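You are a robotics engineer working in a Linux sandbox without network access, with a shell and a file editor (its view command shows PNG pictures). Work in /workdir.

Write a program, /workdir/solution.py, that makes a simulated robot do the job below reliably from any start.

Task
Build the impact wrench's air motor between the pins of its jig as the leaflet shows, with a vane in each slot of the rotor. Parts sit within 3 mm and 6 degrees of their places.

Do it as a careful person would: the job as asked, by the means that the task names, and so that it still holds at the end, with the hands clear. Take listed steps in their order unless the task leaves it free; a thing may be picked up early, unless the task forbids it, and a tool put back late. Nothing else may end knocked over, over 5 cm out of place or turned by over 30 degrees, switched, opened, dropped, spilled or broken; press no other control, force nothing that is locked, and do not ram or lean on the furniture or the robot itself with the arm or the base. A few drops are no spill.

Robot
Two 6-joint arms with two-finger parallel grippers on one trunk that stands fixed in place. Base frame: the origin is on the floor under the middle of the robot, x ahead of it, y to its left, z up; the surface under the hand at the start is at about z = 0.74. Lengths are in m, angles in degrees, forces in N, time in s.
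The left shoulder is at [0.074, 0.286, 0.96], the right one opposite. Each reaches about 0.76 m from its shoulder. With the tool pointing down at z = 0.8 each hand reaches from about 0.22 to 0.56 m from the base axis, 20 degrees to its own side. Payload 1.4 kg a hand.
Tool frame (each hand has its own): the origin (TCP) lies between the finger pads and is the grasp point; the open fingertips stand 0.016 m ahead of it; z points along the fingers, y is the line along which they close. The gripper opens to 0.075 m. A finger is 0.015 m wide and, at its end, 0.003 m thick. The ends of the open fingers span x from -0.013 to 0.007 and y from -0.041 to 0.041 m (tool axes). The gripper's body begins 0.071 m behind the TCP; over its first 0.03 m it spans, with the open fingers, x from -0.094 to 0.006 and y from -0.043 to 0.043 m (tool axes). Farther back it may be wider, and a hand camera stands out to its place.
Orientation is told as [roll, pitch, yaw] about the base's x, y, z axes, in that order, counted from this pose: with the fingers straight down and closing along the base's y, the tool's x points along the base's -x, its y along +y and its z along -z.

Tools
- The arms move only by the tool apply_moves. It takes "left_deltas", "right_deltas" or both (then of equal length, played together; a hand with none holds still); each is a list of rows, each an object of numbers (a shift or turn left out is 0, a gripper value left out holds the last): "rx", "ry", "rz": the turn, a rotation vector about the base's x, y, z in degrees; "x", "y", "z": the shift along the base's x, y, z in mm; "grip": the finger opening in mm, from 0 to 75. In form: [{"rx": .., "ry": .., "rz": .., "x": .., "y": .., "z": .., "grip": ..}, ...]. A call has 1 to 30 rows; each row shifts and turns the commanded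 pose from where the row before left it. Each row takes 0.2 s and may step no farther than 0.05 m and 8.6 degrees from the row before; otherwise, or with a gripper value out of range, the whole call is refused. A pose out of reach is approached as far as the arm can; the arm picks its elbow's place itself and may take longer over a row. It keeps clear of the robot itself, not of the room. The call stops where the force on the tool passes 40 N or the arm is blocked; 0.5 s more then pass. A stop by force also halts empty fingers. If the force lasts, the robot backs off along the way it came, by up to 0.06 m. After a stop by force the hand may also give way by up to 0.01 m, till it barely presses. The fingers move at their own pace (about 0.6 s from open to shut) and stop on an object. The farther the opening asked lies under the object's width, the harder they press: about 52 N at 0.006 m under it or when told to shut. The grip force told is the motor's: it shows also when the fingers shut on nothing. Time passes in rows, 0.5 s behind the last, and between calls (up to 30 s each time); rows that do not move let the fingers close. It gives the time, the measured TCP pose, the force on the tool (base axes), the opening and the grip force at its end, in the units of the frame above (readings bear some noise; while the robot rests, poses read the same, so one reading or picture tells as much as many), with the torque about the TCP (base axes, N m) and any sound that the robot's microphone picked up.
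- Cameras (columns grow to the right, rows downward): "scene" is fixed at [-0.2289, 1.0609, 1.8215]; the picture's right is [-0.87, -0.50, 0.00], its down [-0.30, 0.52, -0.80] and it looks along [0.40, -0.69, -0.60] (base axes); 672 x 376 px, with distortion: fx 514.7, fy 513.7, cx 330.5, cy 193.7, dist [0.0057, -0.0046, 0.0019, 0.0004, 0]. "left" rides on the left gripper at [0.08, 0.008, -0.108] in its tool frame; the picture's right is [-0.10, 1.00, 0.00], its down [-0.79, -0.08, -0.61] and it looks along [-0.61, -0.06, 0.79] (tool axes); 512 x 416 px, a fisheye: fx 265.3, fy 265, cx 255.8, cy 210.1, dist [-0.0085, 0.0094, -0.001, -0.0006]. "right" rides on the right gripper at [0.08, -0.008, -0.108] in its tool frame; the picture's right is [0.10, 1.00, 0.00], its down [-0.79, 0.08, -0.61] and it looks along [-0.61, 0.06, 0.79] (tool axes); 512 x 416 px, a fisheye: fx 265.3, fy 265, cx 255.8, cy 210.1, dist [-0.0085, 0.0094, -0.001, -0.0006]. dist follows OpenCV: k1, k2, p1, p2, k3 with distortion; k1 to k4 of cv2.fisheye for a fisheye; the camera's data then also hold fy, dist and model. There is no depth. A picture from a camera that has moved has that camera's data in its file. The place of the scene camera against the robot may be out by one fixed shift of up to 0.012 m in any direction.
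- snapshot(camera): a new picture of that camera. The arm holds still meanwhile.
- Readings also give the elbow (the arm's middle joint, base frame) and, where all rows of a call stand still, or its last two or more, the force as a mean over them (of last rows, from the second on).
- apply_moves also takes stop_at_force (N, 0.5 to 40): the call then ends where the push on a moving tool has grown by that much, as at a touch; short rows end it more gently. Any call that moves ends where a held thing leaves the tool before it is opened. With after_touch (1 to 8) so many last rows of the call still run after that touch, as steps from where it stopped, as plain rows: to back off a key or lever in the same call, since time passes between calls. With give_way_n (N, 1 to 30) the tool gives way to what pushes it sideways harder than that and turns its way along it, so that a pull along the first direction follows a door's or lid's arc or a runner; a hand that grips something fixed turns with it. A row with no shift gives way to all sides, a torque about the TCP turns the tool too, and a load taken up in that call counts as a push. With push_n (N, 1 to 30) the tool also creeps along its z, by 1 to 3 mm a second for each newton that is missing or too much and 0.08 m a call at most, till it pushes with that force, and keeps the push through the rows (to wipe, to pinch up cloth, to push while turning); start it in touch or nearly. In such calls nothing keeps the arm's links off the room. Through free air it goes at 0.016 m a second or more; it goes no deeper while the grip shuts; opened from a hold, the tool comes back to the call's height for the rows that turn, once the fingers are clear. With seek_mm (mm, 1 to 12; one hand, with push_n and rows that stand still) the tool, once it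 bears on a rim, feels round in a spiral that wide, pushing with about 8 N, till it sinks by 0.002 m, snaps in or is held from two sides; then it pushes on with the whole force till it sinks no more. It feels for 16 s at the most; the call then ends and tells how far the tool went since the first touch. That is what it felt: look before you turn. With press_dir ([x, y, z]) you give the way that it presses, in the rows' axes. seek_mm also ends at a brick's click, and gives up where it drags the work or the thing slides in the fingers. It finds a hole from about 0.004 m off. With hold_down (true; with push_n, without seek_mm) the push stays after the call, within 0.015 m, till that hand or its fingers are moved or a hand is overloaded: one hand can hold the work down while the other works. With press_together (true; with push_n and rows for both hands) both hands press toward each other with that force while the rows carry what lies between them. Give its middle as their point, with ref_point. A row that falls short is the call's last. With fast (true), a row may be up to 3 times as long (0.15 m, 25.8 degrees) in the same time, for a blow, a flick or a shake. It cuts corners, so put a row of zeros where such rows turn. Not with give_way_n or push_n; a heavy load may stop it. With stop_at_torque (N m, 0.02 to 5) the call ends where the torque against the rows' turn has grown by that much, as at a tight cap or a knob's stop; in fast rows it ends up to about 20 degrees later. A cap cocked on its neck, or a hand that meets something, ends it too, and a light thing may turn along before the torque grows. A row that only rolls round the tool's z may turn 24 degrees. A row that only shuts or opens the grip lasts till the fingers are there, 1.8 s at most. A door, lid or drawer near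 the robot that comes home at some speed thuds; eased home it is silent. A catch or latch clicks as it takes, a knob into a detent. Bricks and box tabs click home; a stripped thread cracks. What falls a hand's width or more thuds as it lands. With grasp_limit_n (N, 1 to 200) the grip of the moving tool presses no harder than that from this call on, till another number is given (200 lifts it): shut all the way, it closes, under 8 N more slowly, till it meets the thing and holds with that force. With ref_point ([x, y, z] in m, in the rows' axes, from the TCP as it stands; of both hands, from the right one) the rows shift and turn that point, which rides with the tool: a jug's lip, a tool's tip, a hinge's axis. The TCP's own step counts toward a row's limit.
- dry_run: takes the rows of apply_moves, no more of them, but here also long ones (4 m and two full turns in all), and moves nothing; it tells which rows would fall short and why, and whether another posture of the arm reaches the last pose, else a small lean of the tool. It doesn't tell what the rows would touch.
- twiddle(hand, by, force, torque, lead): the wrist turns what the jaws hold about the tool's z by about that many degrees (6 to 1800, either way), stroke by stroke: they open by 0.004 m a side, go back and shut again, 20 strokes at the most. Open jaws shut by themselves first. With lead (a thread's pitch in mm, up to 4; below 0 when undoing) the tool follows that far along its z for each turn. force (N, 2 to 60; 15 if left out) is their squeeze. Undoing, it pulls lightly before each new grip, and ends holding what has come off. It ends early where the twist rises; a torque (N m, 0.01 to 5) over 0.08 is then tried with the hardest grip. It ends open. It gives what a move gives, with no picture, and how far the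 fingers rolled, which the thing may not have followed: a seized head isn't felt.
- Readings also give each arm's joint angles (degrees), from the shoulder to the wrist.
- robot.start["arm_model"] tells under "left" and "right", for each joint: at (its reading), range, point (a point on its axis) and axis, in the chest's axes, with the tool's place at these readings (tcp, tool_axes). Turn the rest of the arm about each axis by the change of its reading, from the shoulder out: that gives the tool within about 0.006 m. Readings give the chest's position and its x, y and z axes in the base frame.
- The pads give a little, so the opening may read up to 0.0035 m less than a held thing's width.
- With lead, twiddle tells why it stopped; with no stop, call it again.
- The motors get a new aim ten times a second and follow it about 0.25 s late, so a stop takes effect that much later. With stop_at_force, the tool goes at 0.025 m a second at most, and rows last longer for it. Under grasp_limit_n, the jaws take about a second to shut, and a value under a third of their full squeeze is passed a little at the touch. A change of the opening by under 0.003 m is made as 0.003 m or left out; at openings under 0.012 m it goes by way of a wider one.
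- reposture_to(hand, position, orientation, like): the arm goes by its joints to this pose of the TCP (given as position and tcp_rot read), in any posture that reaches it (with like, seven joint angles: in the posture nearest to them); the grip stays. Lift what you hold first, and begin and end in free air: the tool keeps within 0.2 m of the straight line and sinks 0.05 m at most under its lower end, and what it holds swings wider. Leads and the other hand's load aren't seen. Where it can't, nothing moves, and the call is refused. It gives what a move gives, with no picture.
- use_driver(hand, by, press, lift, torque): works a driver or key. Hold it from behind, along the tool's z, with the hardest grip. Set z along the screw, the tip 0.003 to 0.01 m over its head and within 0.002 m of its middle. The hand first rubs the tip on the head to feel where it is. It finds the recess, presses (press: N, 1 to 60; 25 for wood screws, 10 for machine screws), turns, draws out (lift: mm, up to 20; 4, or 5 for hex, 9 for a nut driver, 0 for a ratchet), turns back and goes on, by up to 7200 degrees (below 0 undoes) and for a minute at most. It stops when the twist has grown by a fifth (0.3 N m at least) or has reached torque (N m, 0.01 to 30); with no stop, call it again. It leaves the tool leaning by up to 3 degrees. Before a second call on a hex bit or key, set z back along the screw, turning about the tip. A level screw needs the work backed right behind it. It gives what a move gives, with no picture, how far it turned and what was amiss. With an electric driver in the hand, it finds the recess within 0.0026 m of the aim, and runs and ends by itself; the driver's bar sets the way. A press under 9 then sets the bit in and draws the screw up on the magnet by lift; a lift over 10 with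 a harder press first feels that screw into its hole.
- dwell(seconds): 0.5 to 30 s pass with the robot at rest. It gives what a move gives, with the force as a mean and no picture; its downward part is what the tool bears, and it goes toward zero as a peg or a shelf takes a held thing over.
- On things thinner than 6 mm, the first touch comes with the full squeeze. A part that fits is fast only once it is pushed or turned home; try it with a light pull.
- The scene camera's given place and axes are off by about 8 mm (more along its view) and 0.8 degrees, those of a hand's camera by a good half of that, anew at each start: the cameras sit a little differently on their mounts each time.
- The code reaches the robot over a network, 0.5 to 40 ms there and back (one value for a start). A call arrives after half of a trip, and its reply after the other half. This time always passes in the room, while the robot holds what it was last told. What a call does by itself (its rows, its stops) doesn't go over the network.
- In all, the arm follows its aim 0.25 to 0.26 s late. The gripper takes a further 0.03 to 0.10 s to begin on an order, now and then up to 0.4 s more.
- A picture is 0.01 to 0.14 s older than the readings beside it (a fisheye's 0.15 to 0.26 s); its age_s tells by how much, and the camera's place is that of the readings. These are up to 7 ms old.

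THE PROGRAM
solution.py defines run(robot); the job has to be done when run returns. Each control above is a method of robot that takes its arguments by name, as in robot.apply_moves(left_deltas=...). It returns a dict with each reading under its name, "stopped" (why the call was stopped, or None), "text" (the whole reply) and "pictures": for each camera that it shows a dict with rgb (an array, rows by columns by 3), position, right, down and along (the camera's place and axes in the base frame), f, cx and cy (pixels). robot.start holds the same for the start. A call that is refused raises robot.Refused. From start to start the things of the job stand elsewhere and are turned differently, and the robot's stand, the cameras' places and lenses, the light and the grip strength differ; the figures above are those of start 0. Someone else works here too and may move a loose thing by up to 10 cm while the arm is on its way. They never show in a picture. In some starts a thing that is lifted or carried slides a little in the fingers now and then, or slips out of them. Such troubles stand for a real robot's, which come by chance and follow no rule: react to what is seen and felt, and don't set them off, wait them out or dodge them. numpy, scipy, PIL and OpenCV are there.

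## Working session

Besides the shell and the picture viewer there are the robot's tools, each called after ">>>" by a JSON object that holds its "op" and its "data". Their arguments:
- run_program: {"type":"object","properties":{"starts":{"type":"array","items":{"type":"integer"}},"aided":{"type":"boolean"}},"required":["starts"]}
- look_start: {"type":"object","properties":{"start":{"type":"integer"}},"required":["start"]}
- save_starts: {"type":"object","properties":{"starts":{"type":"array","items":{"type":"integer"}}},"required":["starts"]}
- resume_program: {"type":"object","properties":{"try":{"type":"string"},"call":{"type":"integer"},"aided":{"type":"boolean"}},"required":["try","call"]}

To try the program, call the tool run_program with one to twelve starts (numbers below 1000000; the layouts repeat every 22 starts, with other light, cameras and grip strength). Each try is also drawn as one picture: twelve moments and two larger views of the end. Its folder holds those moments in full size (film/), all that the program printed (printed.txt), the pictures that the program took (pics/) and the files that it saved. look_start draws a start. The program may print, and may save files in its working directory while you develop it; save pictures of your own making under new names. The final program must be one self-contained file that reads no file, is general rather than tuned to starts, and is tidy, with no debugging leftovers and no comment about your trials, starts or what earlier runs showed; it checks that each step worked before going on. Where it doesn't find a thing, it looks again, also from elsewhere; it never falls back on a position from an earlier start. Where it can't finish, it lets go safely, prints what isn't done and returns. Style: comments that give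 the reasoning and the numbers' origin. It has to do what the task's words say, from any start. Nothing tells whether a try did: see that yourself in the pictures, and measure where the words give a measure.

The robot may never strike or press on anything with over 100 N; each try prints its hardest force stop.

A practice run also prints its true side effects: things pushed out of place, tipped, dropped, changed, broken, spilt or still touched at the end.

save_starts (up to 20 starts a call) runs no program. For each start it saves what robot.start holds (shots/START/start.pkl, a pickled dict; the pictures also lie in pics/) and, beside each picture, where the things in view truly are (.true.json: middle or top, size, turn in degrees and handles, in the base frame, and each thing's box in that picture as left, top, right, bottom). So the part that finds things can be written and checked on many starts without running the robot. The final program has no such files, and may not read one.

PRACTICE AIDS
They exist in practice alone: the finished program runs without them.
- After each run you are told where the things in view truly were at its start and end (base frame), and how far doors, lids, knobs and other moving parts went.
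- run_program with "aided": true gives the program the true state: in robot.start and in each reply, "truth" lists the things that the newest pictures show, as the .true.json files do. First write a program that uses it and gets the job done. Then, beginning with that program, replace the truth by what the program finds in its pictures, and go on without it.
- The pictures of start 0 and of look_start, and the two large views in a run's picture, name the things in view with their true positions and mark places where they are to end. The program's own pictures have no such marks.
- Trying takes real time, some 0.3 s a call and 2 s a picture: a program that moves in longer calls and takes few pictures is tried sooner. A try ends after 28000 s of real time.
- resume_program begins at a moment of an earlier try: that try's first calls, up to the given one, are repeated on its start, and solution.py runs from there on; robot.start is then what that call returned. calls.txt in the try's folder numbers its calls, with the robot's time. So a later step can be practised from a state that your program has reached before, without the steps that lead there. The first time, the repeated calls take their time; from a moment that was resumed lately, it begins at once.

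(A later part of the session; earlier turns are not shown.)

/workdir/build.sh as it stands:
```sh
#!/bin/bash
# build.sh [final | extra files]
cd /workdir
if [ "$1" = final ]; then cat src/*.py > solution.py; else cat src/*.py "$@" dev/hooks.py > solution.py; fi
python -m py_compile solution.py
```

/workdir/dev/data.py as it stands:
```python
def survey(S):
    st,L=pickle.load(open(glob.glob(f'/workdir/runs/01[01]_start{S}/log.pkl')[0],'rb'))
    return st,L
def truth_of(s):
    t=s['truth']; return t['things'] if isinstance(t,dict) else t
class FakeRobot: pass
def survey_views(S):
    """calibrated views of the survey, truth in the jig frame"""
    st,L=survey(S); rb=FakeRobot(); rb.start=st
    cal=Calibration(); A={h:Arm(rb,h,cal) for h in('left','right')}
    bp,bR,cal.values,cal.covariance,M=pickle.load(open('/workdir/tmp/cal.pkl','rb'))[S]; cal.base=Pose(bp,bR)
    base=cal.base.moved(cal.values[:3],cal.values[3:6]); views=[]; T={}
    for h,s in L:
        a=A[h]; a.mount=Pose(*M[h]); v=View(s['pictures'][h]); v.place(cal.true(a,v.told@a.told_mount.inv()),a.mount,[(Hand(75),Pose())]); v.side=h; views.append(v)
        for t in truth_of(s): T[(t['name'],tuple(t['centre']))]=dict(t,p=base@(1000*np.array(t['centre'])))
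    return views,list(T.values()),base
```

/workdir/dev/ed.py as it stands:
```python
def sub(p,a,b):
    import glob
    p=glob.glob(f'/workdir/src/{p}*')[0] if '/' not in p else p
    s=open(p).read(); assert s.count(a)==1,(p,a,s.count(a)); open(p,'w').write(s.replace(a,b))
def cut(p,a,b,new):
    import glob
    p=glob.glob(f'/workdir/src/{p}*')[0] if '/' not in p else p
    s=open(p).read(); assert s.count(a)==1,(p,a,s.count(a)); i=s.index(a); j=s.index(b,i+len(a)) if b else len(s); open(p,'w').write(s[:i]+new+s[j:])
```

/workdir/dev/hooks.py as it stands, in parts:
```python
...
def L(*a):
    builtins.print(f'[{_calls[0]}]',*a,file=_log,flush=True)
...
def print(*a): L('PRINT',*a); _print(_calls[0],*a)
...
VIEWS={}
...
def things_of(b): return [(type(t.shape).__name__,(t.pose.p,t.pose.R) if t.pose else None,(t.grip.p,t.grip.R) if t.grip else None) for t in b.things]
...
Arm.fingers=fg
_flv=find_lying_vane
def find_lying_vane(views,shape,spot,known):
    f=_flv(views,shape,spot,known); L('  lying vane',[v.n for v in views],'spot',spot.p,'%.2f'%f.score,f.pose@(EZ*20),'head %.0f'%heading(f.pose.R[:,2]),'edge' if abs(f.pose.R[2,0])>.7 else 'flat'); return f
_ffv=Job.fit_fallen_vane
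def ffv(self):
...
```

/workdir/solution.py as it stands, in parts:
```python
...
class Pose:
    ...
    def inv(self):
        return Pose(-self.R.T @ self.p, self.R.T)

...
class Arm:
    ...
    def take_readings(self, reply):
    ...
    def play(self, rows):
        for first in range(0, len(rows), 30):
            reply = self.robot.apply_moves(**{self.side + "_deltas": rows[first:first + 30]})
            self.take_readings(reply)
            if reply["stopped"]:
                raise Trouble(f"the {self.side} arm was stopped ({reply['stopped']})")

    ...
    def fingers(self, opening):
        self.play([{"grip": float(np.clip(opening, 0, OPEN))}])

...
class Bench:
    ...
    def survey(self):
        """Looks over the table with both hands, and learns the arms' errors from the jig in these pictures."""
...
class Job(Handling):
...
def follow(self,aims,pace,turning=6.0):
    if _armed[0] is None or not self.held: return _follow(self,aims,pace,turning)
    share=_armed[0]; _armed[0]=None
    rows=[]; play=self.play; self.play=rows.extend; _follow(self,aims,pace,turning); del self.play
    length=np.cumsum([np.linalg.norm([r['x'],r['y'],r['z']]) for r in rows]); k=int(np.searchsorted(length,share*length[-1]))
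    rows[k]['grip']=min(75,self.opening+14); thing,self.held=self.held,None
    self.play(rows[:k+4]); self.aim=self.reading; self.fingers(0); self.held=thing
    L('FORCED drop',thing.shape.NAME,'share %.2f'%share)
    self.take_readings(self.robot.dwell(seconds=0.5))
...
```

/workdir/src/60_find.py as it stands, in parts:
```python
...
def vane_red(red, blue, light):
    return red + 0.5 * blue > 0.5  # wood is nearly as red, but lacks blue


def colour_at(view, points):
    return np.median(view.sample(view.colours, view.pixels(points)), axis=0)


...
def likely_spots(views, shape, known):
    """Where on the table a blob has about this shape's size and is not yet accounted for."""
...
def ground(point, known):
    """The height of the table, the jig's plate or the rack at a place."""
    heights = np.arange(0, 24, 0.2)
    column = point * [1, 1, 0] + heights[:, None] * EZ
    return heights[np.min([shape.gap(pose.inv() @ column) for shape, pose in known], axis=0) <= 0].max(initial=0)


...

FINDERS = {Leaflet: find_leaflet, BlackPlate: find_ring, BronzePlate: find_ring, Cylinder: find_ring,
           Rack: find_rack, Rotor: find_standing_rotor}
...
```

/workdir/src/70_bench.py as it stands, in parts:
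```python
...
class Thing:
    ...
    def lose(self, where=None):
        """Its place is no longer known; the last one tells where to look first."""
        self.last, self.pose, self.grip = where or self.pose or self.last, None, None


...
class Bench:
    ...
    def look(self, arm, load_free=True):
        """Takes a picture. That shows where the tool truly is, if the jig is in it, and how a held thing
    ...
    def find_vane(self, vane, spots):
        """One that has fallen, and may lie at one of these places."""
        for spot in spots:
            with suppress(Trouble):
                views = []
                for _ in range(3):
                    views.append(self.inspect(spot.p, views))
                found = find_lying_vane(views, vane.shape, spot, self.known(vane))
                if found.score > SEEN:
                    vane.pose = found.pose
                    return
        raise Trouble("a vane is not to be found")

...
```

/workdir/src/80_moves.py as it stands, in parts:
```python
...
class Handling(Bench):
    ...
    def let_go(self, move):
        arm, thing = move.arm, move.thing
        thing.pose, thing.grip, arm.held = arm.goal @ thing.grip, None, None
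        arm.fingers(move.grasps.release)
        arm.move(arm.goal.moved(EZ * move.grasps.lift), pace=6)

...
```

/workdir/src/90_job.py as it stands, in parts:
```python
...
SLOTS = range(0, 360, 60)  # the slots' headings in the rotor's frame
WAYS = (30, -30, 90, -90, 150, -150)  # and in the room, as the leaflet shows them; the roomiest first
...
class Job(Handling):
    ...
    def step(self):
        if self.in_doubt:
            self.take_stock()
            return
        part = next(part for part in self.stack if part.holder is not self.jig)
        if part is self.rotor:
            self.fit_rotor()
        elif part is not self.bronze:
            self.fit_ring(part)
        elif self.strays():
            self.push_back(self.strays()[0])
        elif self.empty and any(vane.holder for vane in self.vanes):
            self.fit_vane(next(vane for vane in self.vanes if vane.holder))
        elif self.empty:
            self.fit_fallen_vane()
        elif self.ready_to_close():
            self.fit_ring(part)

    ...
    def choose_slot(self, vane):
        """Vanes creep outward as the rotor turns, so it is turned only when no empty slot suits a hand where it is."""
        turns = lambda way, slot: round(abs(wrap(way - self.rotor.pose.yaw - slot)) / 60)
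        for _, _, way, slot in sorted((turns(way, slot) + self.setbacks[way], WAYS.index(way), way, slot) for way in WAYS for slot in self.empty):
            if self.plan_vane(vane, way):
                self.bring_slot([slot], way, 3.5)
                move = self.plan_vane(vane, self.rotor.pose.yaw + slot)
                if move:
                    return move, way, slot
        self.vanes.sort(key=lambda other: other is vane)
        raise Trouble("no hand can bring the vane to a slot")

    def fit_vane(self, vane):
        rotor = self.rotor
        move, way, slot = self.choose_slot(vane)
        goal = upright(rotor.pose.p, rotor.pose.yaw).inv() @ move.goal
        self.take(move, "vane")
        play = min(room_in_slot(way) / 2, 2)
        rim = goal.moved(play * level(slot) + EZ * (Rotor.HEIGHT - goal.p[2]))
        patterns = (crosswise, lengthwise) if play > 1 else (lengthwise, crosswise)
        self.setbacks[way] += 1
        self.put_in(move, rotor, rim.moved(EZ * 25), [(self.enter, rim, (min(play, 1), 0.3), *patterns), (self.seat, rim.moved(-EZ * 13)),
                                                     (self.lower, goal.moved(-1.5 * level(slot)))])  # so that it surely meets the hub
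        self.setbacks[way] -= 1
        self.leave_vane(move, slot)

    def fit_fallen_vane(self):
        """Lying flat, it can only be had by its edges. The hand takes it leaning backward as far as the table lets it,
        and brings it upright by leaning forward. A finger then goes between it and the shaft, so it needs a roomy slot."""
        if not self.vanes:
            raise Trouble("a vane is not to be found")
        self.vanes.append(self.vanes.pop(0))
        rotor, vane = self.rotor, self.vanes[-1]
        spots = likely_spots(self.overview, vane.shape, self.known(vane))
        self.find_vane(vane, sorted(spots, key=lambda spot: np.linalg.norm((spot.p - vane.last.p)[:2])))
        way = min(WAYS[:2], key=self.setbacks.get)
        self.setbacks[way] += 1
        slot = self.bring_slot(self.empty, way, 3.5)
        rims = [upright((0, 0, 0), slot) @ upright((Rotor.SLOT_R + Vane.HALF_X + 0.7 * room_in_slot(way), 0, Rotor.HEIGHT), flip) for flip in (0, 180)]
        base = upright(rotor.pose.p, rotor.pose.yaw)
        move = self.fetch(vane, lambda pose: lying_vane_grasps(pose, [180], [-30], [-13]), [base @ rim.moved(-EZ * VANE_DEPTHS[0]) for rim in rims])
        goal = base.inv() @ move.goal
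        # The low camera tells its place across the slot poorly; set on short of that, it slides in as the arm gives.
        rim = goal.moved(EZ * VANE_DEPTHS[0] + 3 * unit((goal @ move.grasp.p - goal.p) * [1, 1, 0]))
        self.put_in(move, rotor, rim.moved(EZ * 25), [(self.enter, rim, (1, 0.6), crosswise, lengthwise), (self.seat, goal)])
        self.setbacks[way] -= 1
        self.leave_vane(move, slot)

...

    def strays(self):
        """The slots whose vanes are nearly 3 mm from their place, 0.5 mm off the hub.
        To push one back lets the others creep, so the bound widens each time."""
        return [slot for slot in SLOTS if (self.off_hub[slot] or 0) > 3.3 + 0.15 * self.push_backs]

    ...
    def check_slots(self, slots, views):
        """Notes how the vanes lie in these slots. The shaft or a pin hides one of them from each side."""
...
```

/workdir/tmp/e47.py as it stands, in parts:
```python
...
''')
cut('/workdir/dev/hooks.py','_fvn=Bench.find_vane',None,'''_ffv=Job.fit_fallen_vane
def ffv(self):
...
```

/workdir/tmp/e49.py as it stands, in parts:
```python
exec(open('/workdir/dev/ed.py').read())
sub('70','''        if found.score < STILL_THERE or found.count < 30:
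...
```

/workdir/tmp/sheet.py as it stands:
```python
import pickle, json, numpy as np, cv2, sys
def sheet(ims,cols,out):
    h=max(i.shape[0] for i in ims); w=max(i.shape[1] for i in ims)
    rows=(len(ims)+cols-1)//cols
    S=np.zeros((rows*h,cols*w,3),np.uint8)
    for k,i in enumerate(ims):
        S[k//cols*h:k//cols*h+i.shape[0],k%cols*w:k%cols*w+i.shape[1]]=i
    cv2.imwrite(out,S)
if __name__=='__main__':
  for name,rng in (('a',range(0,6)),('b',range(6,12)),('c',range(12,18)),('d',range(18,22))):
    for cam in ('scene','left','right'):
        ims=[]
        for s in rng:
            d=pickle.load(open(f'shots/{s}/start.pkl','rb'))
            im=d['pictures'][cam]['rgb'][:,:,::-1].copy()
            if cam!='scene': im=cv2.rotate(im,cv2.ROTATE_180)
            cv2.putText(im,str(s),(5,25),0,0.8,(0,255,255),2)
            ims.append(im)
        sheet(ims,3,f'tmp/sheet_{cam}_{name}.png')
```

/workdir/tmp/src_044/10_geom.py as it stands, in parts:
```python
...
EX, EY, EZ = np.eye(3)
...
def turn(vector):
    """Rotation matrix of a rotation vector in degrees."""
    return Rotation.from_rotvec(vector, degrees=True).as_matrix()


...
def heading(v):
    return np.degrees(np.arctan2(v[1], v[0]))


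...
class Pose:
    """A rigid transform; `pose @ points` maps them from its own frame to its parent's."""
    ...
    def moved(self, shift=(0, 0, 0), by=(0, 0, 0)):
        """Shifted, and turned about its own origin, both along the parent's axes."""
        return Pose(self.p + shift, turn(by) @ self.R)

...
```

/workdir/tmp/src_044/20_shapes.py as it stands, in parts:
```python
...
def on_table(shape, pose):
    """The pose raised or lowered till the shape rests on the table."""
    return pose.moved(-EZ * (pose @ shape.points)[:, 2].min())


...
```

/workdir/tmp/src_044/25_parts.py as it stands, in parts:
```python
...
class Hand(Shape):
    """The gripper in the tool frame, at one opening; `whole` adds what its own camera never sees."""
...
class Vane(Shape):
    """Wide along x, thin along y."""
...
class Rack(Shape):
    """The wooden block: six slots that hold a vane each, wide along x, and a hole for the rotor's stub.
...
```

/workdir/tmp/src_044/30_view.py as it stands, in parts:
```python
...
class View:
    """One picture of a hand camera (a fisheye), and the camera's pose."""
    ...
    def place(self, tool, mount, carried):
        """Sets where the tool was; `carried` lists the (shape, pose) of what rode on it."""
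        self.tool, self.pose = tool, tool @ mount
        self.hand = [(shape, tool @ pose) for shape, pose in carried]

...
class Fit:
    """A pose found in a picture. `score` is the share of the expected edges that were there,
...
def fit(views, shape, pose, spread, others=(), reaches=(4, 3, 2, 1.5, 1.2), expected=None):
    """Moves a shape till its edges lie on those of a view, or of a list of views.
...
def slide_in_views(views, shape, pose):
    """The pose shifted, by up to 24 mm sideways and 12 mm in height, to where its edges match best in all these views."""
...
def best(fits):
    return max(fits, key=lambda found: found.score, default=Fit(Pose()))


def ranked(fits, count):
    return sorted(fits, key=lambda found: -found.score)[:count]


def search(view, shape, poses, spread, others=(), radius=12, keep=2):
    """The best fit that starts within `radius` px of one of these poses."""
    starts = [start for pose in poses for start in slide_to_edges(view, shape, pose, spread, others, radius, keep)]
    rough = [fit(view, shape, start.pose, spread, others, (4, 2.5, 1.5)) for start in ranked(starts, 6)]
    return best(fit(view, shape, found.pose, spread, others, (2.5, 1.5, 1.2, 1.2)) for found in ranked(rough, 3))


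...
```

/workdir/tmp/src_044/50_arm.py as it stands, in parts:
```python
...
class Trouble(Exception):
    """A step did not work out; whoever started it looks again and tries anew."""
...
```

View /workdir/tmp/a.png

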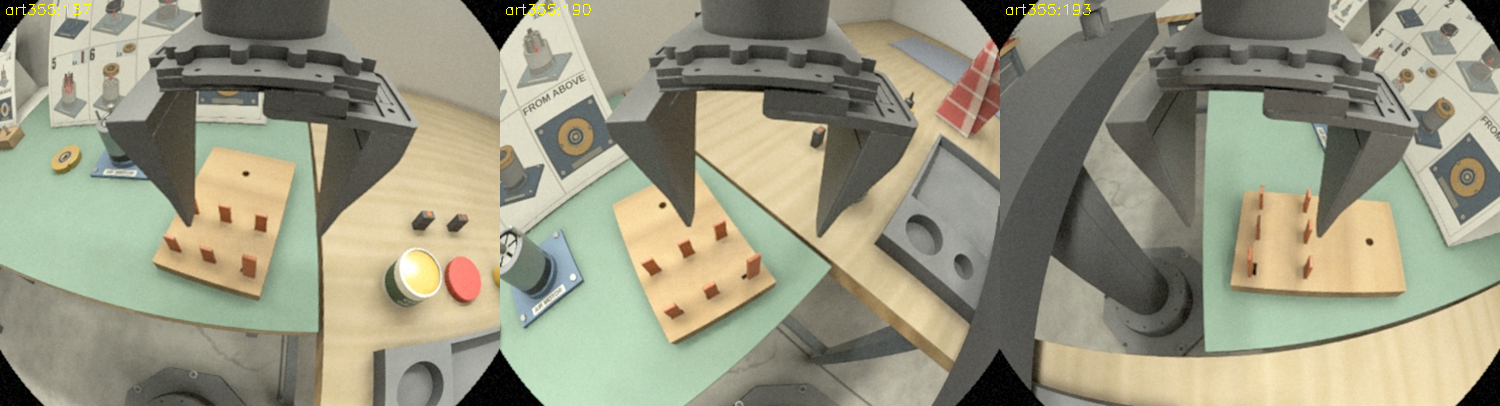

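```bash
cd /workdir && cat > tmp/e50.py <<'E'
exec(open('/workdir/dev/ed.py').read())
cut('60','def find_lying_vane','FINDERS = ','''def find_fallen_vane(views, shape, spot, known):
    """Flat, on its edge, on its end, or back in a slot of the rack. Its ends are alike: the top is taken to point about as the spot's z does."""
    fits, spread, middle = [], [15, 15, 1, 0.1, 0.1, 10], EZ * shape.HEIGHT / 2
    for tipped, rolled, sunk in ((90, 0, 0), (90, 90, 0), (0, 0, 0), (0, 0, Rack.HEIGHT - Rack.SLOTS[0][2])):
        R = turn(EX * tipped) @ turn(EZ * rolled)
        resting = lambda point, R: on_table(shape, Pose(point - R @ middle, R)).moved(EZ * (ground(point, known) - sunk))
        starts = [slide_in_views(views, shape, resting(spot.p, turn(EZ * (heading(spot.R[:, 2]) + way)) @ R)) for way in range(0, 180, 10)]
        for start in ranked(starts, 3):
            pose = resting(start.pose @ middle, start.pose.R)
            pose = fit(views, shape, pose, spread, known, (8, 6, 4, 3, 2.5, 2)).pose
            pose = resting(pose @ middle, pose.R)
            own = [fit(view, shape, pose, [1.5, 1.5, 1.5, 0.1, 0.1, 2], known, (3, 2, 1.2)) for view in views]
            fits.append(Fit(pose, sum(one.score * one.count for one in own) / (sum(one.count for one in own) + 20)))
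    return best(fits)


''')
sub('70','find_lying_vane','find_fallen_vane')
s=open('/workdir/dev/hooks.py').read().replace('find_lying_vane','find_fallen_vane').replace("'edge' if abs(f.pose.R[2,0])>.7 else 'flat'","'stands' if f.pose.tilt<10 else 'edge' if abs(f.pose.R[2,0])>.7 else 'flat'"); open('/workdir/dev/hooks.py','w').write(s)
E
python tmp/e50.py; grep -n "^def slide_in_views" -A22 src/30_view.py; grep -n "^def on_table" -A6 src/*.py; grep -n "^def ground" -A8 src/60_find.py; grep -n "SLOTS = " src/25_parts.py; cat tmp/v5.py 2>/dev/null | head -30
```

```text
201:def slide_in_views(views, shape, pose):
202-    """The pose shifted, by up to 24 mm sideways and 12 mm in height, to where its edges match best in all these views."""
203-    steps = np.arange(-24, 25, 1.5)
204-    shifts, total = np.stack(np.meshgrid(steps, steps, steps[8:-8]), -1).reshape(-1, 3), 0
205-    for view in views:
206-        merit, middle = edge_merits(view, shape, pose, (), pixels_for(view, pose.p, 28))
207-        at = np.round(view.pixels(middle + shifts) - view.pixels(middle)).astype(int) + len(merit) // 2
208-        # The views agree to about 1 mm only.
209-        merit = np.pad(cv2.dilate(merit, np.ones((3, 3))), 1)
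210-        total = total + merit[tuple(np.clip(at + 1, 0, len(merit) - 1).T[::-1])]
211-    return Fit(pose.moved(shifts[total.argmax()]), total.max() / len(views))
212-
213-
214-def best(fits):
215-    return max(fits, key=lambda found: found.score, default=Fit(Pose()))
216-
217-
218-def ranked(fits, count):
219-    return sorted(fits, key=lambda found: -found.score)[:count]
220-
221-
222-def search(view, shape, poses, spread, others=(), radius=12, keep=2):
223-    """The best fit that starts within `radius` px of one of these poses."""
src/20_shapes.py:118:def on_table(shape, pose):
src/20_shapes.py-119-    """The pose raised or lowered till the shape rests on the table."""
src/20_shapes.py-120-    return pose.moved(-EZ * (pose @ shape.points)[:, 2].min())
src/20_shapes.py-121-
src/20_shapes.py-122-
src/20_shapes.py-123-def spun(edges, angles):
src/20_shapes.py-124-    """Copies of some edges, turned about z."""
64:def ground(point, known):
65-    """The height of the table, the jig's plate or the rack at a place."""
66-    heights = np.arange(0, 24, 0.2)
67-    column = point * [1, 1, 0] + heights[:, None] * EZ
68-    return heights[np.min([shape.gap(pose.inv() @ column) for shape, pose in known], axis=0) <= 0].max(initial=0)
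69-
70-
71-def find_leaflet(view, shape, spot, known):
72-    poses = [spot.moved(EX * x, EZ * yaw) for x in (-45, -15, 15, 45) for yaw in (-6, 0, 6)]
228:    SLOTS = [np.array([x, y, 4.0]) for x in (35, 0, -35) for y in (-62, -17)]
# creep of vanes per turn, from truth
import pickle,sys,numpy as np,glob
wrap=lambda a:(a+180)%360-180
for d in sorted(sum((glob.glob(f'runs/{a}*') for a in sys.argv[1:]),[])):
    try: T=pickle.load(open(d+'/truth.pkl','rb'))
    except: continue
    if not T: continue
    L=open(d+'/log.txt').read().split('\n')
    cs=[x for k in sorted(T) for x in T[k] if x[0]=='cyl']
    if not cs: continue
    c=cs[-1]
    def st(n):
        r=[x for x in T[n] if x[0]=='rotor']
        if not r or np.hypot(r[0][1]-c[1],r[0][2]-c[2])>3: return None
        return r[0][4],[(np.degrees(np.arctan2(x[2]-c[2],x[1]-c[1])),np.hypot(x[1]-c[1],x[2]-c[2])) for x in T[n] if x[0]=='vane' and np.hypot(x[1]-c[1],x[2]-c[2])<22 and x[3]<791]
    S=[(n,st(n)) for n in sorted(T) if st(n)]
    out=[]
    for (n0,a),(n1,b) in zip(S,S[1:]):
        ang=wrap(b[0]-a[0])
        if abs(ang)<20 or n1-n0>12: continue
        s=''
        for w,r in a[1]:
            m=[r1 for w1,r1 in b[1] if abs(wrap(w1-w-ang))<15]
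            w1=wrap(w+ang)
            if m and abs(w1)<100: s+=' %d:%.0f%+.1f'%(round(w1/10)*10,r,m[0]-r)
        if s: out.append('[%+d%s]'%(ang,s))
    if out: print(d[5:8],d[-3:],int(d.split('start')[1])%22,' '.join(out[:7]))
```

```bash
cd /workdir && cat > tmp/v14.py <<'E'
exec(open('/workdir/dev/common.py').read())
import re,time
run=sys.argv[1]
V=pickle.load(open(f'runs/{run}/views.pkl','rb')); T=pickle.load(open(f'runs/{run}/truth.pkl','rb'))
for l in open(f'runs/{run}/log.txt'):
    m=re.search(r'lying vane \[(.*?)\] spot \[(.*?)\] (\S+)',l)
    if not m: continue
    ks=[int(x) for x in m[1].split(',')]; spot=Pose(np.array(m[2].split(),float))
    if spot.p[1]>390 and ks[0]>400: continue
    views=[]
    for k in ks:
        r=V[k]; v=View(r['pic']); v.place(Pose(*r['tool']),Pose(*r['mount']),[(Hand(r['opening']),Pose())]); views.append(v)
    known=[(globals()[n](),Pose(*p)) for n,p,g in V[ks[0]]['things'] if p and not g and not (n=='Vane' and Pose(*p).tilt>10)]
    t=time.time(); f=find_fallen_vane(views,Vane(),spot,known); mid=f.pose@(EZ*20)
    jig=np.array([t_[1:3] for k in sorted(T) for t_ in T[k] if t_[0]=='cyl'][-1]+(740,),float)
    tr=min([x for k in ks for x in T[k] if x[0]=='vane'],key=lambda x:np.linalg.norm(np.array(x[1:4])-jig-mid),default=None)
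    print(ks[0],spot.p[:2],'old',m[3],'new %.2f'%f.score,mid.round(),'stands yaw %.0f'%f.pose.yaw if f.pose.tilt<10 else ('edge' if abs(f.pose.R[2,0])>.7 else 'flat')+' %.0f'%(heading(f.pose.R[:,2])+90),'| true',tr and (np.array(tr[1:4])-jig,tr[4:]),'%.0fs'%(time.time()-t),flush=True)
E
(python tmp/v14.py 051_start352 > tmp/o1.txt &  python tmp/v14.py 051_start355 > tmp/o2.txt; wait); cat tmp/o1.txt tmp/o2.txt
```

```text
212 [-34. -38.] old 0.62 new 0.62 [-45. -38.   2.] flat 102 | true (array([-45., -38.,   7.]), (-81, 105)) 12s
241 [-130.   88.] old 0.78 new 0.78 [-130.   89.    2.] flat 150 | true (array([-129.,   88.,    1.]), (-30, 90)) 11s
357 [ -54. -186.] old 0.30 new 0.61 [ -57. -188.   27.] stands yaw 90 | true (array([ -57., -187.,   24.]), (-90, 0)) 15s
367 [-80. 398.] old 0.14 new 0.25 [-86. 403.  20.] stands yaw 106 | true (array([11.,  6., 48.]), (-154, 180)) 11s
403 [ -54. -188.] old 0.63 new 0.67 [ -57. -189.   26.] stands yaw 94 | true (array([ -57., -187.,   24.]), (-90, 0)) 14s
470 [ -54. -188.] old 0.31 new 0.66 [ -57. -188.   26.] stands yaw 93 | true (array([ -57., -187.,   24.]), (-90, 0)) 14s
571 [-100. -152.] old 0.57 new 0.63 [-102. -152.   27.] stands yaw 93 | true (array([-101., -151.,   24.]), (-91, 0)) 12s
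607 [-100. -152.] old 0.28 new 0.64 [-101. -152.   26.] stands yaw 93 | true (array([-101., -151.,   24.]), (-91, 0)) 11s
616 [ -54. -188.] old 0.33 new 0.69 [ -57. -188.   26.] stands yaw 93 | true (array([ -56., -187.,   24.]), (-90, 0)) 11s
662 [-100. -152.] old 0.22 new 0.59 [-102. -152.   27.] stands yaw 92 | true (array([-101., -151.,   24.]), (-91, 0)) 13s
671 [ -54. -186.] old 0.35 new 0.68 [ -56. -189.   27.] stands yaw 94 | true (array([ -56., -187.,   24.]), (-90, 0)) 13s
187 [-154. -184.] old 0.25 new 0.58 [-156. -184.   40.] stands yaw 79 | true (array([-155., -184.,   38.]), (-102, 0)) 11s
197 [-80. 398.] old 0.15 new 0.25 [-88. 405.  20.] stands yaw 103 | true (array([-138., -113.,   24.]), (-101, 0)) 14s
231 [-154. -184.] old 0.26 new 0.58 [-156. -186.   40.] stands yaw 80 | true (array([-155., -184.,   38.]), (-102, 0)) 16s
241 [-80. 398.] old 0.13 new 0.23 [-84. 403.   6.] stands yaw 137 | true (array([-138., -113.,   24.]), (-101, 0)) 12s
275 [-154. -184.] old 0.26 new 0.64 [-156. -185.   39.] stands yaw 80 | true (array([-155., -184.,   38.]), (-102, 0)) 11s
285 [-82. 410.] old 0.13 new 0.25 [-87. 403.  20.] stands yaw 99 | true (array([-138., -113.,   24.]), (-101, 0)) 11s
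372 [ -84. -100.] old 0.75 new 0.74 [ -73. -102.    2.] flat 83 | true (array([ -73., -101.,    1.]), (83, 90)) 11s
426 [ -84. -100.] old 0.73 new 0.72 [ -73. -102.    2.] flat 83 | true (array([ -73., -101.,    1.]), (83, 90)) 11s
455 [-140.   44.] old 0.76 new 0.76 [-128.   42.    2.] flat -4 | true (array([-126.,   42.,    1.]), (175, 90)) 11s
592 [-138. -158.] old 0.64 new 0.64 [-136. -152.   22.] flat 169 | true (array([-135., -151.,   19.]), (-11, 90)) 12s
627 [-138. -158.] old 0.63 new 0.63 [-136. -151.   23.] flat -11 | true (array([-135., -151.,   19.]), (-11, 90)) 11s
662 [-134. -140.] old 0.64 new 0.62 [-136. -153.   21.] flat -11 | true (array([-135., -151.,   19.]), (-11, 90)) 11s
750 [-114. -156.] old 0.63 new 0.62 [-138. -153.   23.] flat 168 | true (array([-136., -151.,   19.]), (-11, 90)) 11s
779 [-140.   44.] old 0.77 new 0.77 [-139.   46.    2.] flat 168 | true (array([-138.,   46.,    1.]), (-12, 90)) 11s
976 [-84. -34.] old 0.80 new 0.80 [-81. -44.   2.] flat 13 | true (array([-81., -43.,   1.]), (13, 90)) 11s
1005 [-160.   78.] old 0.73 new 0.72 [-161.   78.    2.] flat 148 | true (array([-160.,   78.,    1.]), (149, 90)) 11s
1108 [-66. -50.] old 0.78 new 0.77 [-60. -57.   2.] flat 42 | true (array([-59., -56.,   1.]), (42, 90)) 10s
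1173 [-122. -172.] old 0.29 new 0.62 [-119. -167.   24.] flat 151 | true (array([-117., -165.,   19.]), (-30, 90)) 11s
1182 [-154. -186.] old 0.64 new 0.64 [-149. -202.    6.] edge 80 | true (array([-156., -185.,   38.]), (-102, 0)) 12s
1217 [-124. -172.] old 0.63 new 0.63 [-119. -166.   22.] flat 151 | true (array([-117., -165.,   19.]), (-30, 90)) 12s
```

```bash
cd /workdir && cat > tmp/e51.py <<'E'
exec(open('/workdir/dev/ed.py').read())
sub('90','''        elif self.empty and any(vane.holder for vane in self.vanes):
            self.fit_vane(next(vane for vane in self.vanes if vane.holder))
        elif self.empty:
            self.fit_fallen_vane()
''','''        elif self.empty:
            self.fit_next_vane()
''')
sub('90','''        self.vanes.sort(key=lambda other: other is vane)
        raise Trouble("no hand can bring the vane to a slot")

    def fit_vane(self, vane):
''','''        raise Trouble("no hand can bring the vane to a slot")

    def fit_next_vane(self):
        """It goes to the end of the queue, so that the others come first if this one gives trouble."""
        if not self.vanes:
            raise Trouble("a vane is not to be found")
        vane = self.vanes.pop(0)
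        self.vanes.append(vane)
        if not vane.pose:
            spots = likely_spots(self.overview, vane.shape, self.known())
            self.find_vane(vane, sorted(spots, key=lambda spot: np.linalg.norm((spot.p - vane.last.p)[:2])))
        move, slot = self.fit_standing_vane(vane) if vane.pose.tilt < 10 else self.fit_lying_vane(vane)
        self.let_go(move)
        vane.lose()
        self.check_slots([slot], [self.look(move.arm)])
        if slot in self.empty:
            raise Trouble("the vane is not to be seen in its slot")
        self.vanes.remove(vane)

    def fit_standing_vane(self, vane):
''')
sub('90','''        self.setbacks[way] -= 1
        self.leave_vane(move, slot)

    def fit_fallen_vane(self):''','''        self.setbacks[way] -= 1
        return move, slot

    def fit_lying_vane(self, vane):''')
cut('90','''        if not self.vanes:
            raise Trouble("a vane is not to be found")
        self.vanes.append(self.vanes.pop(0))''','''        self.setbacks[way] += 1
        slot =''','''        rotor, way = self.rotor, min(WAYS[:2], key=self.setbacks.get)
''')
cut('90','''        self.leave_vane(move, slot)

    def leave_vane''','''    def strays''','''        return move, slot

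''')
sub('70','''                    vane.pose = found.pose
                    return
''','''                    vane.pose, slot = found.pose, self.rack.pose @ Pose(vane.seat)
                    if found.pose.tilt < 10 and np.linalg.norm(found.pose.p - slot.p) < 8:  # it has dropped back
                        vane.pose, vane.holder = slot, self.rack
                    return
''')
sub('60','''            fits.append(Fit(pose, sum(one.score * one.count for one in own) / (sum(one.count for one in own) + 20)))''',
'''            if any(vane_red(*colour_at(view, pose @ middle[None])) for view in views):
                fits.append(Fit(pose, sum(one.score * one.count for one in own) / (sum(one.count for one in own) + 20)))''')
E
python tmp/e51.py; grep -n "def fit_next_vane" -A66 src/90_job.py; sed -i 's/if spot.p\[1\]>390 and ks\[0\]>400: continue/if ks[0] not in eval(sys.argv[2]): continue/' tmp/v14.py; (python tmp/v14.py 051_start352 "(212,357,403,571,662)" > tmp/o1.txt &  python tmp/v14.py 051_start355 "(187,372,592,1173,1182)" > tmp/o2.txt; wait); cat tmp/o1.txt tmp/o2.txt
```

```text
211:    def fit_next_vane(self):
212-        """It goes to the end of the queue, so that the others come first if this one gives trouble."""
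213-        if not self.vanes:
214-            raise Trouble("a vane is not to be found")
215-        vane = self.vanes.pop(0)
216-        self.vanes.append(vane)
217-        if not vane.pose:
218-            spots = likely_spots(self.overview, vane.shape, self.known())
219-            self.find_vane(vane, sorted(spots, key=lambda spot: np.linalg.norm((spot.p - vane.last.p)[:2])))
220-        move, slot = self.fit_standing_vane(vane) if vane.pose.tilt < 10 else self.fit_lying_vane(vane)
221-        self.let_go(move)
222-        vane.lose()
223-        self.check_slots([slot], [self.look(move.arm)])
224-        if slot in self.empty:
225-            raise Trouble("the vane is not to be seen in its slot")
226-        self.vanes.remove(vane)
227-
228-    def fit_standing_vane(self, vane):
229-        rotor = self.rotor
230-        move, way, slot = self.choose_slot(vane)
231-        goal = upright(rotor.pose.p, rotor.pose.yaw).inv() @ move.goal
232-        self.take(move, "vane")
233-        play = min(room_in_slot(way) / 2, 2)
234-        rim = goal.moved(play * level(slot) + EZ * (Rotor.HEIGHT - goal.p[2]))
235-        patterns = (crosswise, lengthwise) if play > 1 else (lengthwise, crosswise)
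236-        self.setbacks[way] += 1
237-        self.put_in(move, rotor, rim.moved(EZ * 25), [(self.enter, rim, (min(play, 1), 0.3), *patterns), (self.seat, rim.moved(-EZ * 13)),
238-                                                     (self.lower, goal.moved(-1.5 * level(slot)))])  # so that it surely meets the hub
239-        self.setbacks[way] -= 1
240-        return move, slot
241-
242-    def fit_lying_vane(self, vane):
243-        """Lying flat, it can only be had by its edges. The hand takes it leaning backward as far as the table lets it,
244-        and brings it upright by leaning forward. A finger then goes between it and the shaft, so it needs a roomy slot."""
245-        rotor, way = self.rotor, min(WAYS[:2], key=self.setbacks.get)
246-        self.setbacks[way] += 1
247-        slot = self.bring_slot(self.empty, way, 3.5)
248-        rims = [upright((0, 0, 0), slot) @ upright((Rotor.SLOT_R + Vane.HALF_X + 0.7 * room_in_slot(way), 0, Rotor.HEIGHT), flip) for flip in (0, 180)]
249-        base = upright(rotor.pose.p, rotor.pose.yaw)
250-        move = self.fetch(vane, lambda pose: lying_vane_grasps(pose, [180], [-30], [-13]), [base @ rim.moved(-EZ * VANE_DEPTHS[0]) for rim in rims])
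251-        goal = base.inv() @ move.goal
252-        # The low camera tells its place across the slot poorly; set on short of that, it slides in as the arm gives.
253-        rim = goal.moved(EZ * VANE_DEPTHS[0] + 3 * unit((goal @ move.grasp.p - goal.p) * [1, 1, 0]))
254-        self.put_in(move, rotor, rim.moved(EZ * 25), [(self.enter, rim, (1, 0.6), crosswise, lengthwise), (self.seat, goal)])
255-        self.setbacks[way] -= 1
256-        return move, slot
257-
258-    def strays(self):
259-        """The slots whose vanes are nearly 3 mm from their place, 0.5 mm off the hub.
260-        To push one back lets the others creep, so the bound widens each time."""
261-        return [slot for slot in SLOTS if (self.off_hub[slot] or 0) > 3.3 + 0.15 * self.push_backs]
262-
263-    def push_back(self, slot):
264-        """The cylinder's thick wall does that, as the vane is turned there."""
265-        self.push_backs += 1
266-        self.bring_slot([slot], np.copysign(150, wrap(self.rotor.pose.yaw + slot)), 2)
267-        self.off_hub[slot] = 0
268-
269-    def ready_to_close(self):
270-        """A last look at what the bronze plate is to cover."""
271-        self.bring_slot(SLOTS, WAYS[0], 2)
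272-        self.check_slots(SLOTS, [])
273-        self.bring_slot(SLOTS, WAYS[0], 3)
274-        return not self.empty and not self.strays()
275-
276-    def check_slots(self, slots, views):
277-        """Notes how the vanes lie in these slots. The shaft or a pin hides one of them from each side."""
212 [-34. -38.] old 0.62 new 0.62 [-45. -38.   2.] flat 102 | true (array([-45., -38.,   7.]), (-81, 105)) 14s
357 [ -54. -186.] old 0.30 new 0.61 [ -57. -188.   27.] stands yaw 90 | true (array([ -57., -187.,   24.]), (-90, 0)) 11s
403 [ -54. -188.] old 0.63 new 0.67 [ -57. -189.   26.] stands yaw 94 | true (array([ -57., -187.,   24.]), (-90, 0)) 12s
571 [-100. -152.] old 0.57 new 0.63 [-102. -152.   27.] stands yaw 93 | true (array([-101., -151.,   24.]), (-91, 0)) 12s
662 [-100. -152.] old 0.22 new 0.59 [-102. -152.   27.] stands yaw 92 | true (array([-101., -151.,   24.]), (-91, 0)) 11s
187 [-154. -184.] old 0.25 new 0.58 [-156. -184.   40.] stands yaw 79 | true (array([-155., -184.,   38.]), (-102, 0)) 12s
372 [ -84. -100.] old 0.75 new 0.74 [ -73. -102.    2.] flat 83 | true (array([ -73., -101.,    1.]), (83, 90)) 12s
592 [-138. -158.] old 0.64 new 0.64 [-136. -152.   22.] flat 169 | true (array([-135., -151.,   19.]), (-11, 90)) 14s
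1173 [-122. -172.] old 0.29 new 0.62 [-119. -167.   24.] flat 151 | true (array([-117., -165.,   19.]), (-30, 90)) 11s
1182 [-154. -186.] old 0.64 new 0.64 [-149. -202.    6.] edge 80 | true (array([-156., -185.,   38.]), (-102, 0)) 11s
```

```bash
cd /workdir && python - <<'E'
exec(open('/workdir/dev/ed.py').read())
sub('60','if any(vane_red(*colour_at(view, pose @ middle[None])) for view in views):','if np.median([vane_red(*colour_at(view, pose @ middle[None])) * 1 for view in views]):')
E
(python tmp/v14.py 051_start352 "(212,357,403,571,662)" > tmp/o1.txt &  python tmp/v14.py 051_start355 "(187,372,592,1173,1182)" > tmp/o2.txt; wait); cat tmp/o1.txt tmp/o2.txt; for r in runs/04[0-9]_* runs/05*; do echo $r $(date -u -r $r/solution.py +%T) $(date -u -r $r/ck26.pkl +%T 2>/dev/null) $(date -u -r $r/log.txt +%T) $(tail -1 $r/log.txt); done 2>/dev/null | tail -24
```

```text
212 [-34. -38.] old 0.62 new 0.62 [-45. -38.   2.] flat 102 | true (array([-45., -38.,   7.]), (-81, 105)) 14s
357 [ -54. -186.] old 0.30 new 0.61 [ -57. -188.   27.] stands yaw 90 | true (array([ -57., -187.,   24.]), (-90, 0)) 15s
403 [ -54. -188.] old 0.63 new 0.67 [ -57. -189.   26.] stands yaw 94 | true (array([ -57., -187.,   24.]), (-90, 0)) 11s
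571 [-100. -152.] old 0.57 new 0.63 [-102. -152.   27.] stands yaw 93 | true (array([-101., -151.,   24.]), (-91, 0)) 11s
662 [-100. -152.] old 0.22 new 0.59 [-102. -152.   27.] stands yaw 92 | true (array([-101., -151.,   24.]), (-91, 0)) 10s
187 [-154. -184.] old 0.25 new 0.58 [-156. -184.   40.] stands yaw 79 | true (array([-155., -184.,   38.]), (-102, 0)) 11s
372 [ -84. -100.] old 0.75 new 0.74 [ -73. -102.    2.] flat 83 | true (array([ -73., -101.,    1.]), (83, 90)) 10s
592 [-138. -158.] old 0.64 new 0.64 [-136. -152.   22.] flat 169 | true (array([-135., -151.,   19.]), (-11, 90)) 11s
1173 [-122. -172.] old 0.29 new 0.62 [-119. -167.   24.] flat 151 | true (array([-117., -165.,   19.]), (-30, 90)) 10s
1182 [-154. -186.] old 0.64 new 0.53 [-156. -188.   29.] stands yaw 83 | true (array([-156., -185.,   38.]), (-102, 0)) 13s
runs/043_start321 03:49:51 03:50:57 04:02:27 [553] cpu 77
runs/043_start322 03:49:48 04:21:45 [1195] cpu 244
runs/043_start323 03:49:28 03:50:38 04:12:48 [942] cpu 162
runs/043_start324 03:49:27 03:50:40 04:07:43 [735] cpu 150
runs/043_start325 03:49:26 04:19:03 [1086] cpu 206
runs/043_start326 03:49:49 04:12:32 [909] cpu 183
runs/044_start287 04:36:36 04:37:52 04:49:46 [521] cpu 82
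runs/044_start332 04:36:36 04:37:55 04:47:46 [461] cpu 81
runs/044_start333 04:35:14 04:36:29 04:50:52 [650] cpu 152
runs/044_start334 04:36:30 04:37:39 04:47:10 [429] cpu 82
runs/044_start338 04:36:31 04:37:41 04:52:05 [555] cpu 257
runs/044_start339 04:35:13 04:36:27 04:47:29 [495] cpu 88
runs/044_start341 04:35:13 04:36:27 04:47:13 [462] cpu 86
runs/044_start342 04:35:14 04:36:22 04:49:30 [541] cpu 101
runs/045_start343 05:01:12 05:01:55 05:44:59 [1943] cpu 270
runs/045_start349 05:01:11 05:01:58 05:09:44 [427] cpu 98
runs/046_start349 05:48:59 06:04:04 [775] cpu 53
runs/047_start343 06:05:39 06:19:41 [780] cpu 24
runs/048_start343 06:21:12 06:33:53 [826] cpu 24
runs/049_start350 06:35:26 06:36:05 06:48:36 [702] cpu 162
runs/049_start351 06:35:26 06:36:06 06:55:04 [967] cpu 267
runs/050_start350 07:02:46 07:29:10 [1296] cpu 246
runs/051_start352 07:35:59 07:36:39 08:00:39 [688] cpu 289
runs/051_start355 07:36:04 07:36:44 08:30:06 [1280] cpu 566
```

```bash
cd /workdir && cat > dev/vdrop.py <<'E'
# one forced drop of a vane: the fingers open early in its carry to the jig
import random
_follow=Arm.follow
_armed=[None]
def follow(self,aims,pace,turning=6.0):
    if _armed[0] is None or not self.held: return _follow(self,aims,pace,turning)
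    share=_armed[0]; _armed[0]=None
    rows=[]; play=self.play; self.play=rows.extend; _follow(self,aims,pace,turning); del self.play
    length=np.cumsum([np.linalg.norm([r['x'],r['y'],r['z']]) for r in rows]); k=int(np.searchsorted(length,share*length[-1]))
    rows[k]['grip']=min(75,self.opening+14); thing,self.held=self.held,None
    self.play(rows[:k+4]); self.aim=self.reading; self.fingers(0); self.held=thing
    L('FORCED drop',thing.shape.NAME,'share %.2f'%share)
    self.take_readings(self.robot.dwell(seconds=0.5))
Arm.follow=follow
_put=Job.put_in
def put_in(self,move,*a):
    if move.thing in self.vanes and move.thing.pose.tilt<10 and a[0] is self.rotor:
        _nth[0]-=1
        if _nth[0]==0: _armed[0]=_rng.uniform(0.05,0.6)
    return _put(self,move,*a)
Job.put_in=put_in
_tries=[0]
_fnv=Job.fit_next_vane
def fnv(self):
    if self.vanes and not self.vanes[0].holder:
        _tries[0]+=1
        if _tries[0]>3: raise KeyboardInterrupt
    _fnv(self)
Job.fit_next_vane=fnv
_init=Job.__init__
def init(self,robot):
    global _rng,_nth
    _rng=random.Random(int(os.getcwd().split('start')[-1])); _nth=[_rng.randint(1,6)]; _init(self,robot)
Job.__init__=init
E
python - <<'E'
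exec(open('/workdir/dev/ed.py').read())
cut('/workdir/dev/hooks.py','_ffv=Job.fit_fallen_vane',None,'''_ffv=Job.fit_next_vane
def ffv(self):
    if self.vanes and not self.vanes[0].pose:
        if not self.overview[0]: self.survey()
        for k,v in enumerate(self.overview):
            VIEWS[10000*self.surveys+k]=dict(pic=v.pic,side='',tool=(v.tool.p,v.tool.R),mount=((v.tool.inv()@v.pose).p,(v.tool.inv()@v.pose).R),opening=75,things=things_of(self))
        L('  spots',[s.p.astype(int).tolist() for s in likely_spots(self.overview,Vane(),self.known())],'last',self.vanes[0].last.p)
    return _ffv(self)
Job.fit_next_vane=ffv
''')
E
./build.sh dev/vdrop.py; grep -n "fit_vane\|leave_vane\|fit_fallen" solution.py; cp -r src tmp/src_051
```

```text
(no output)
```

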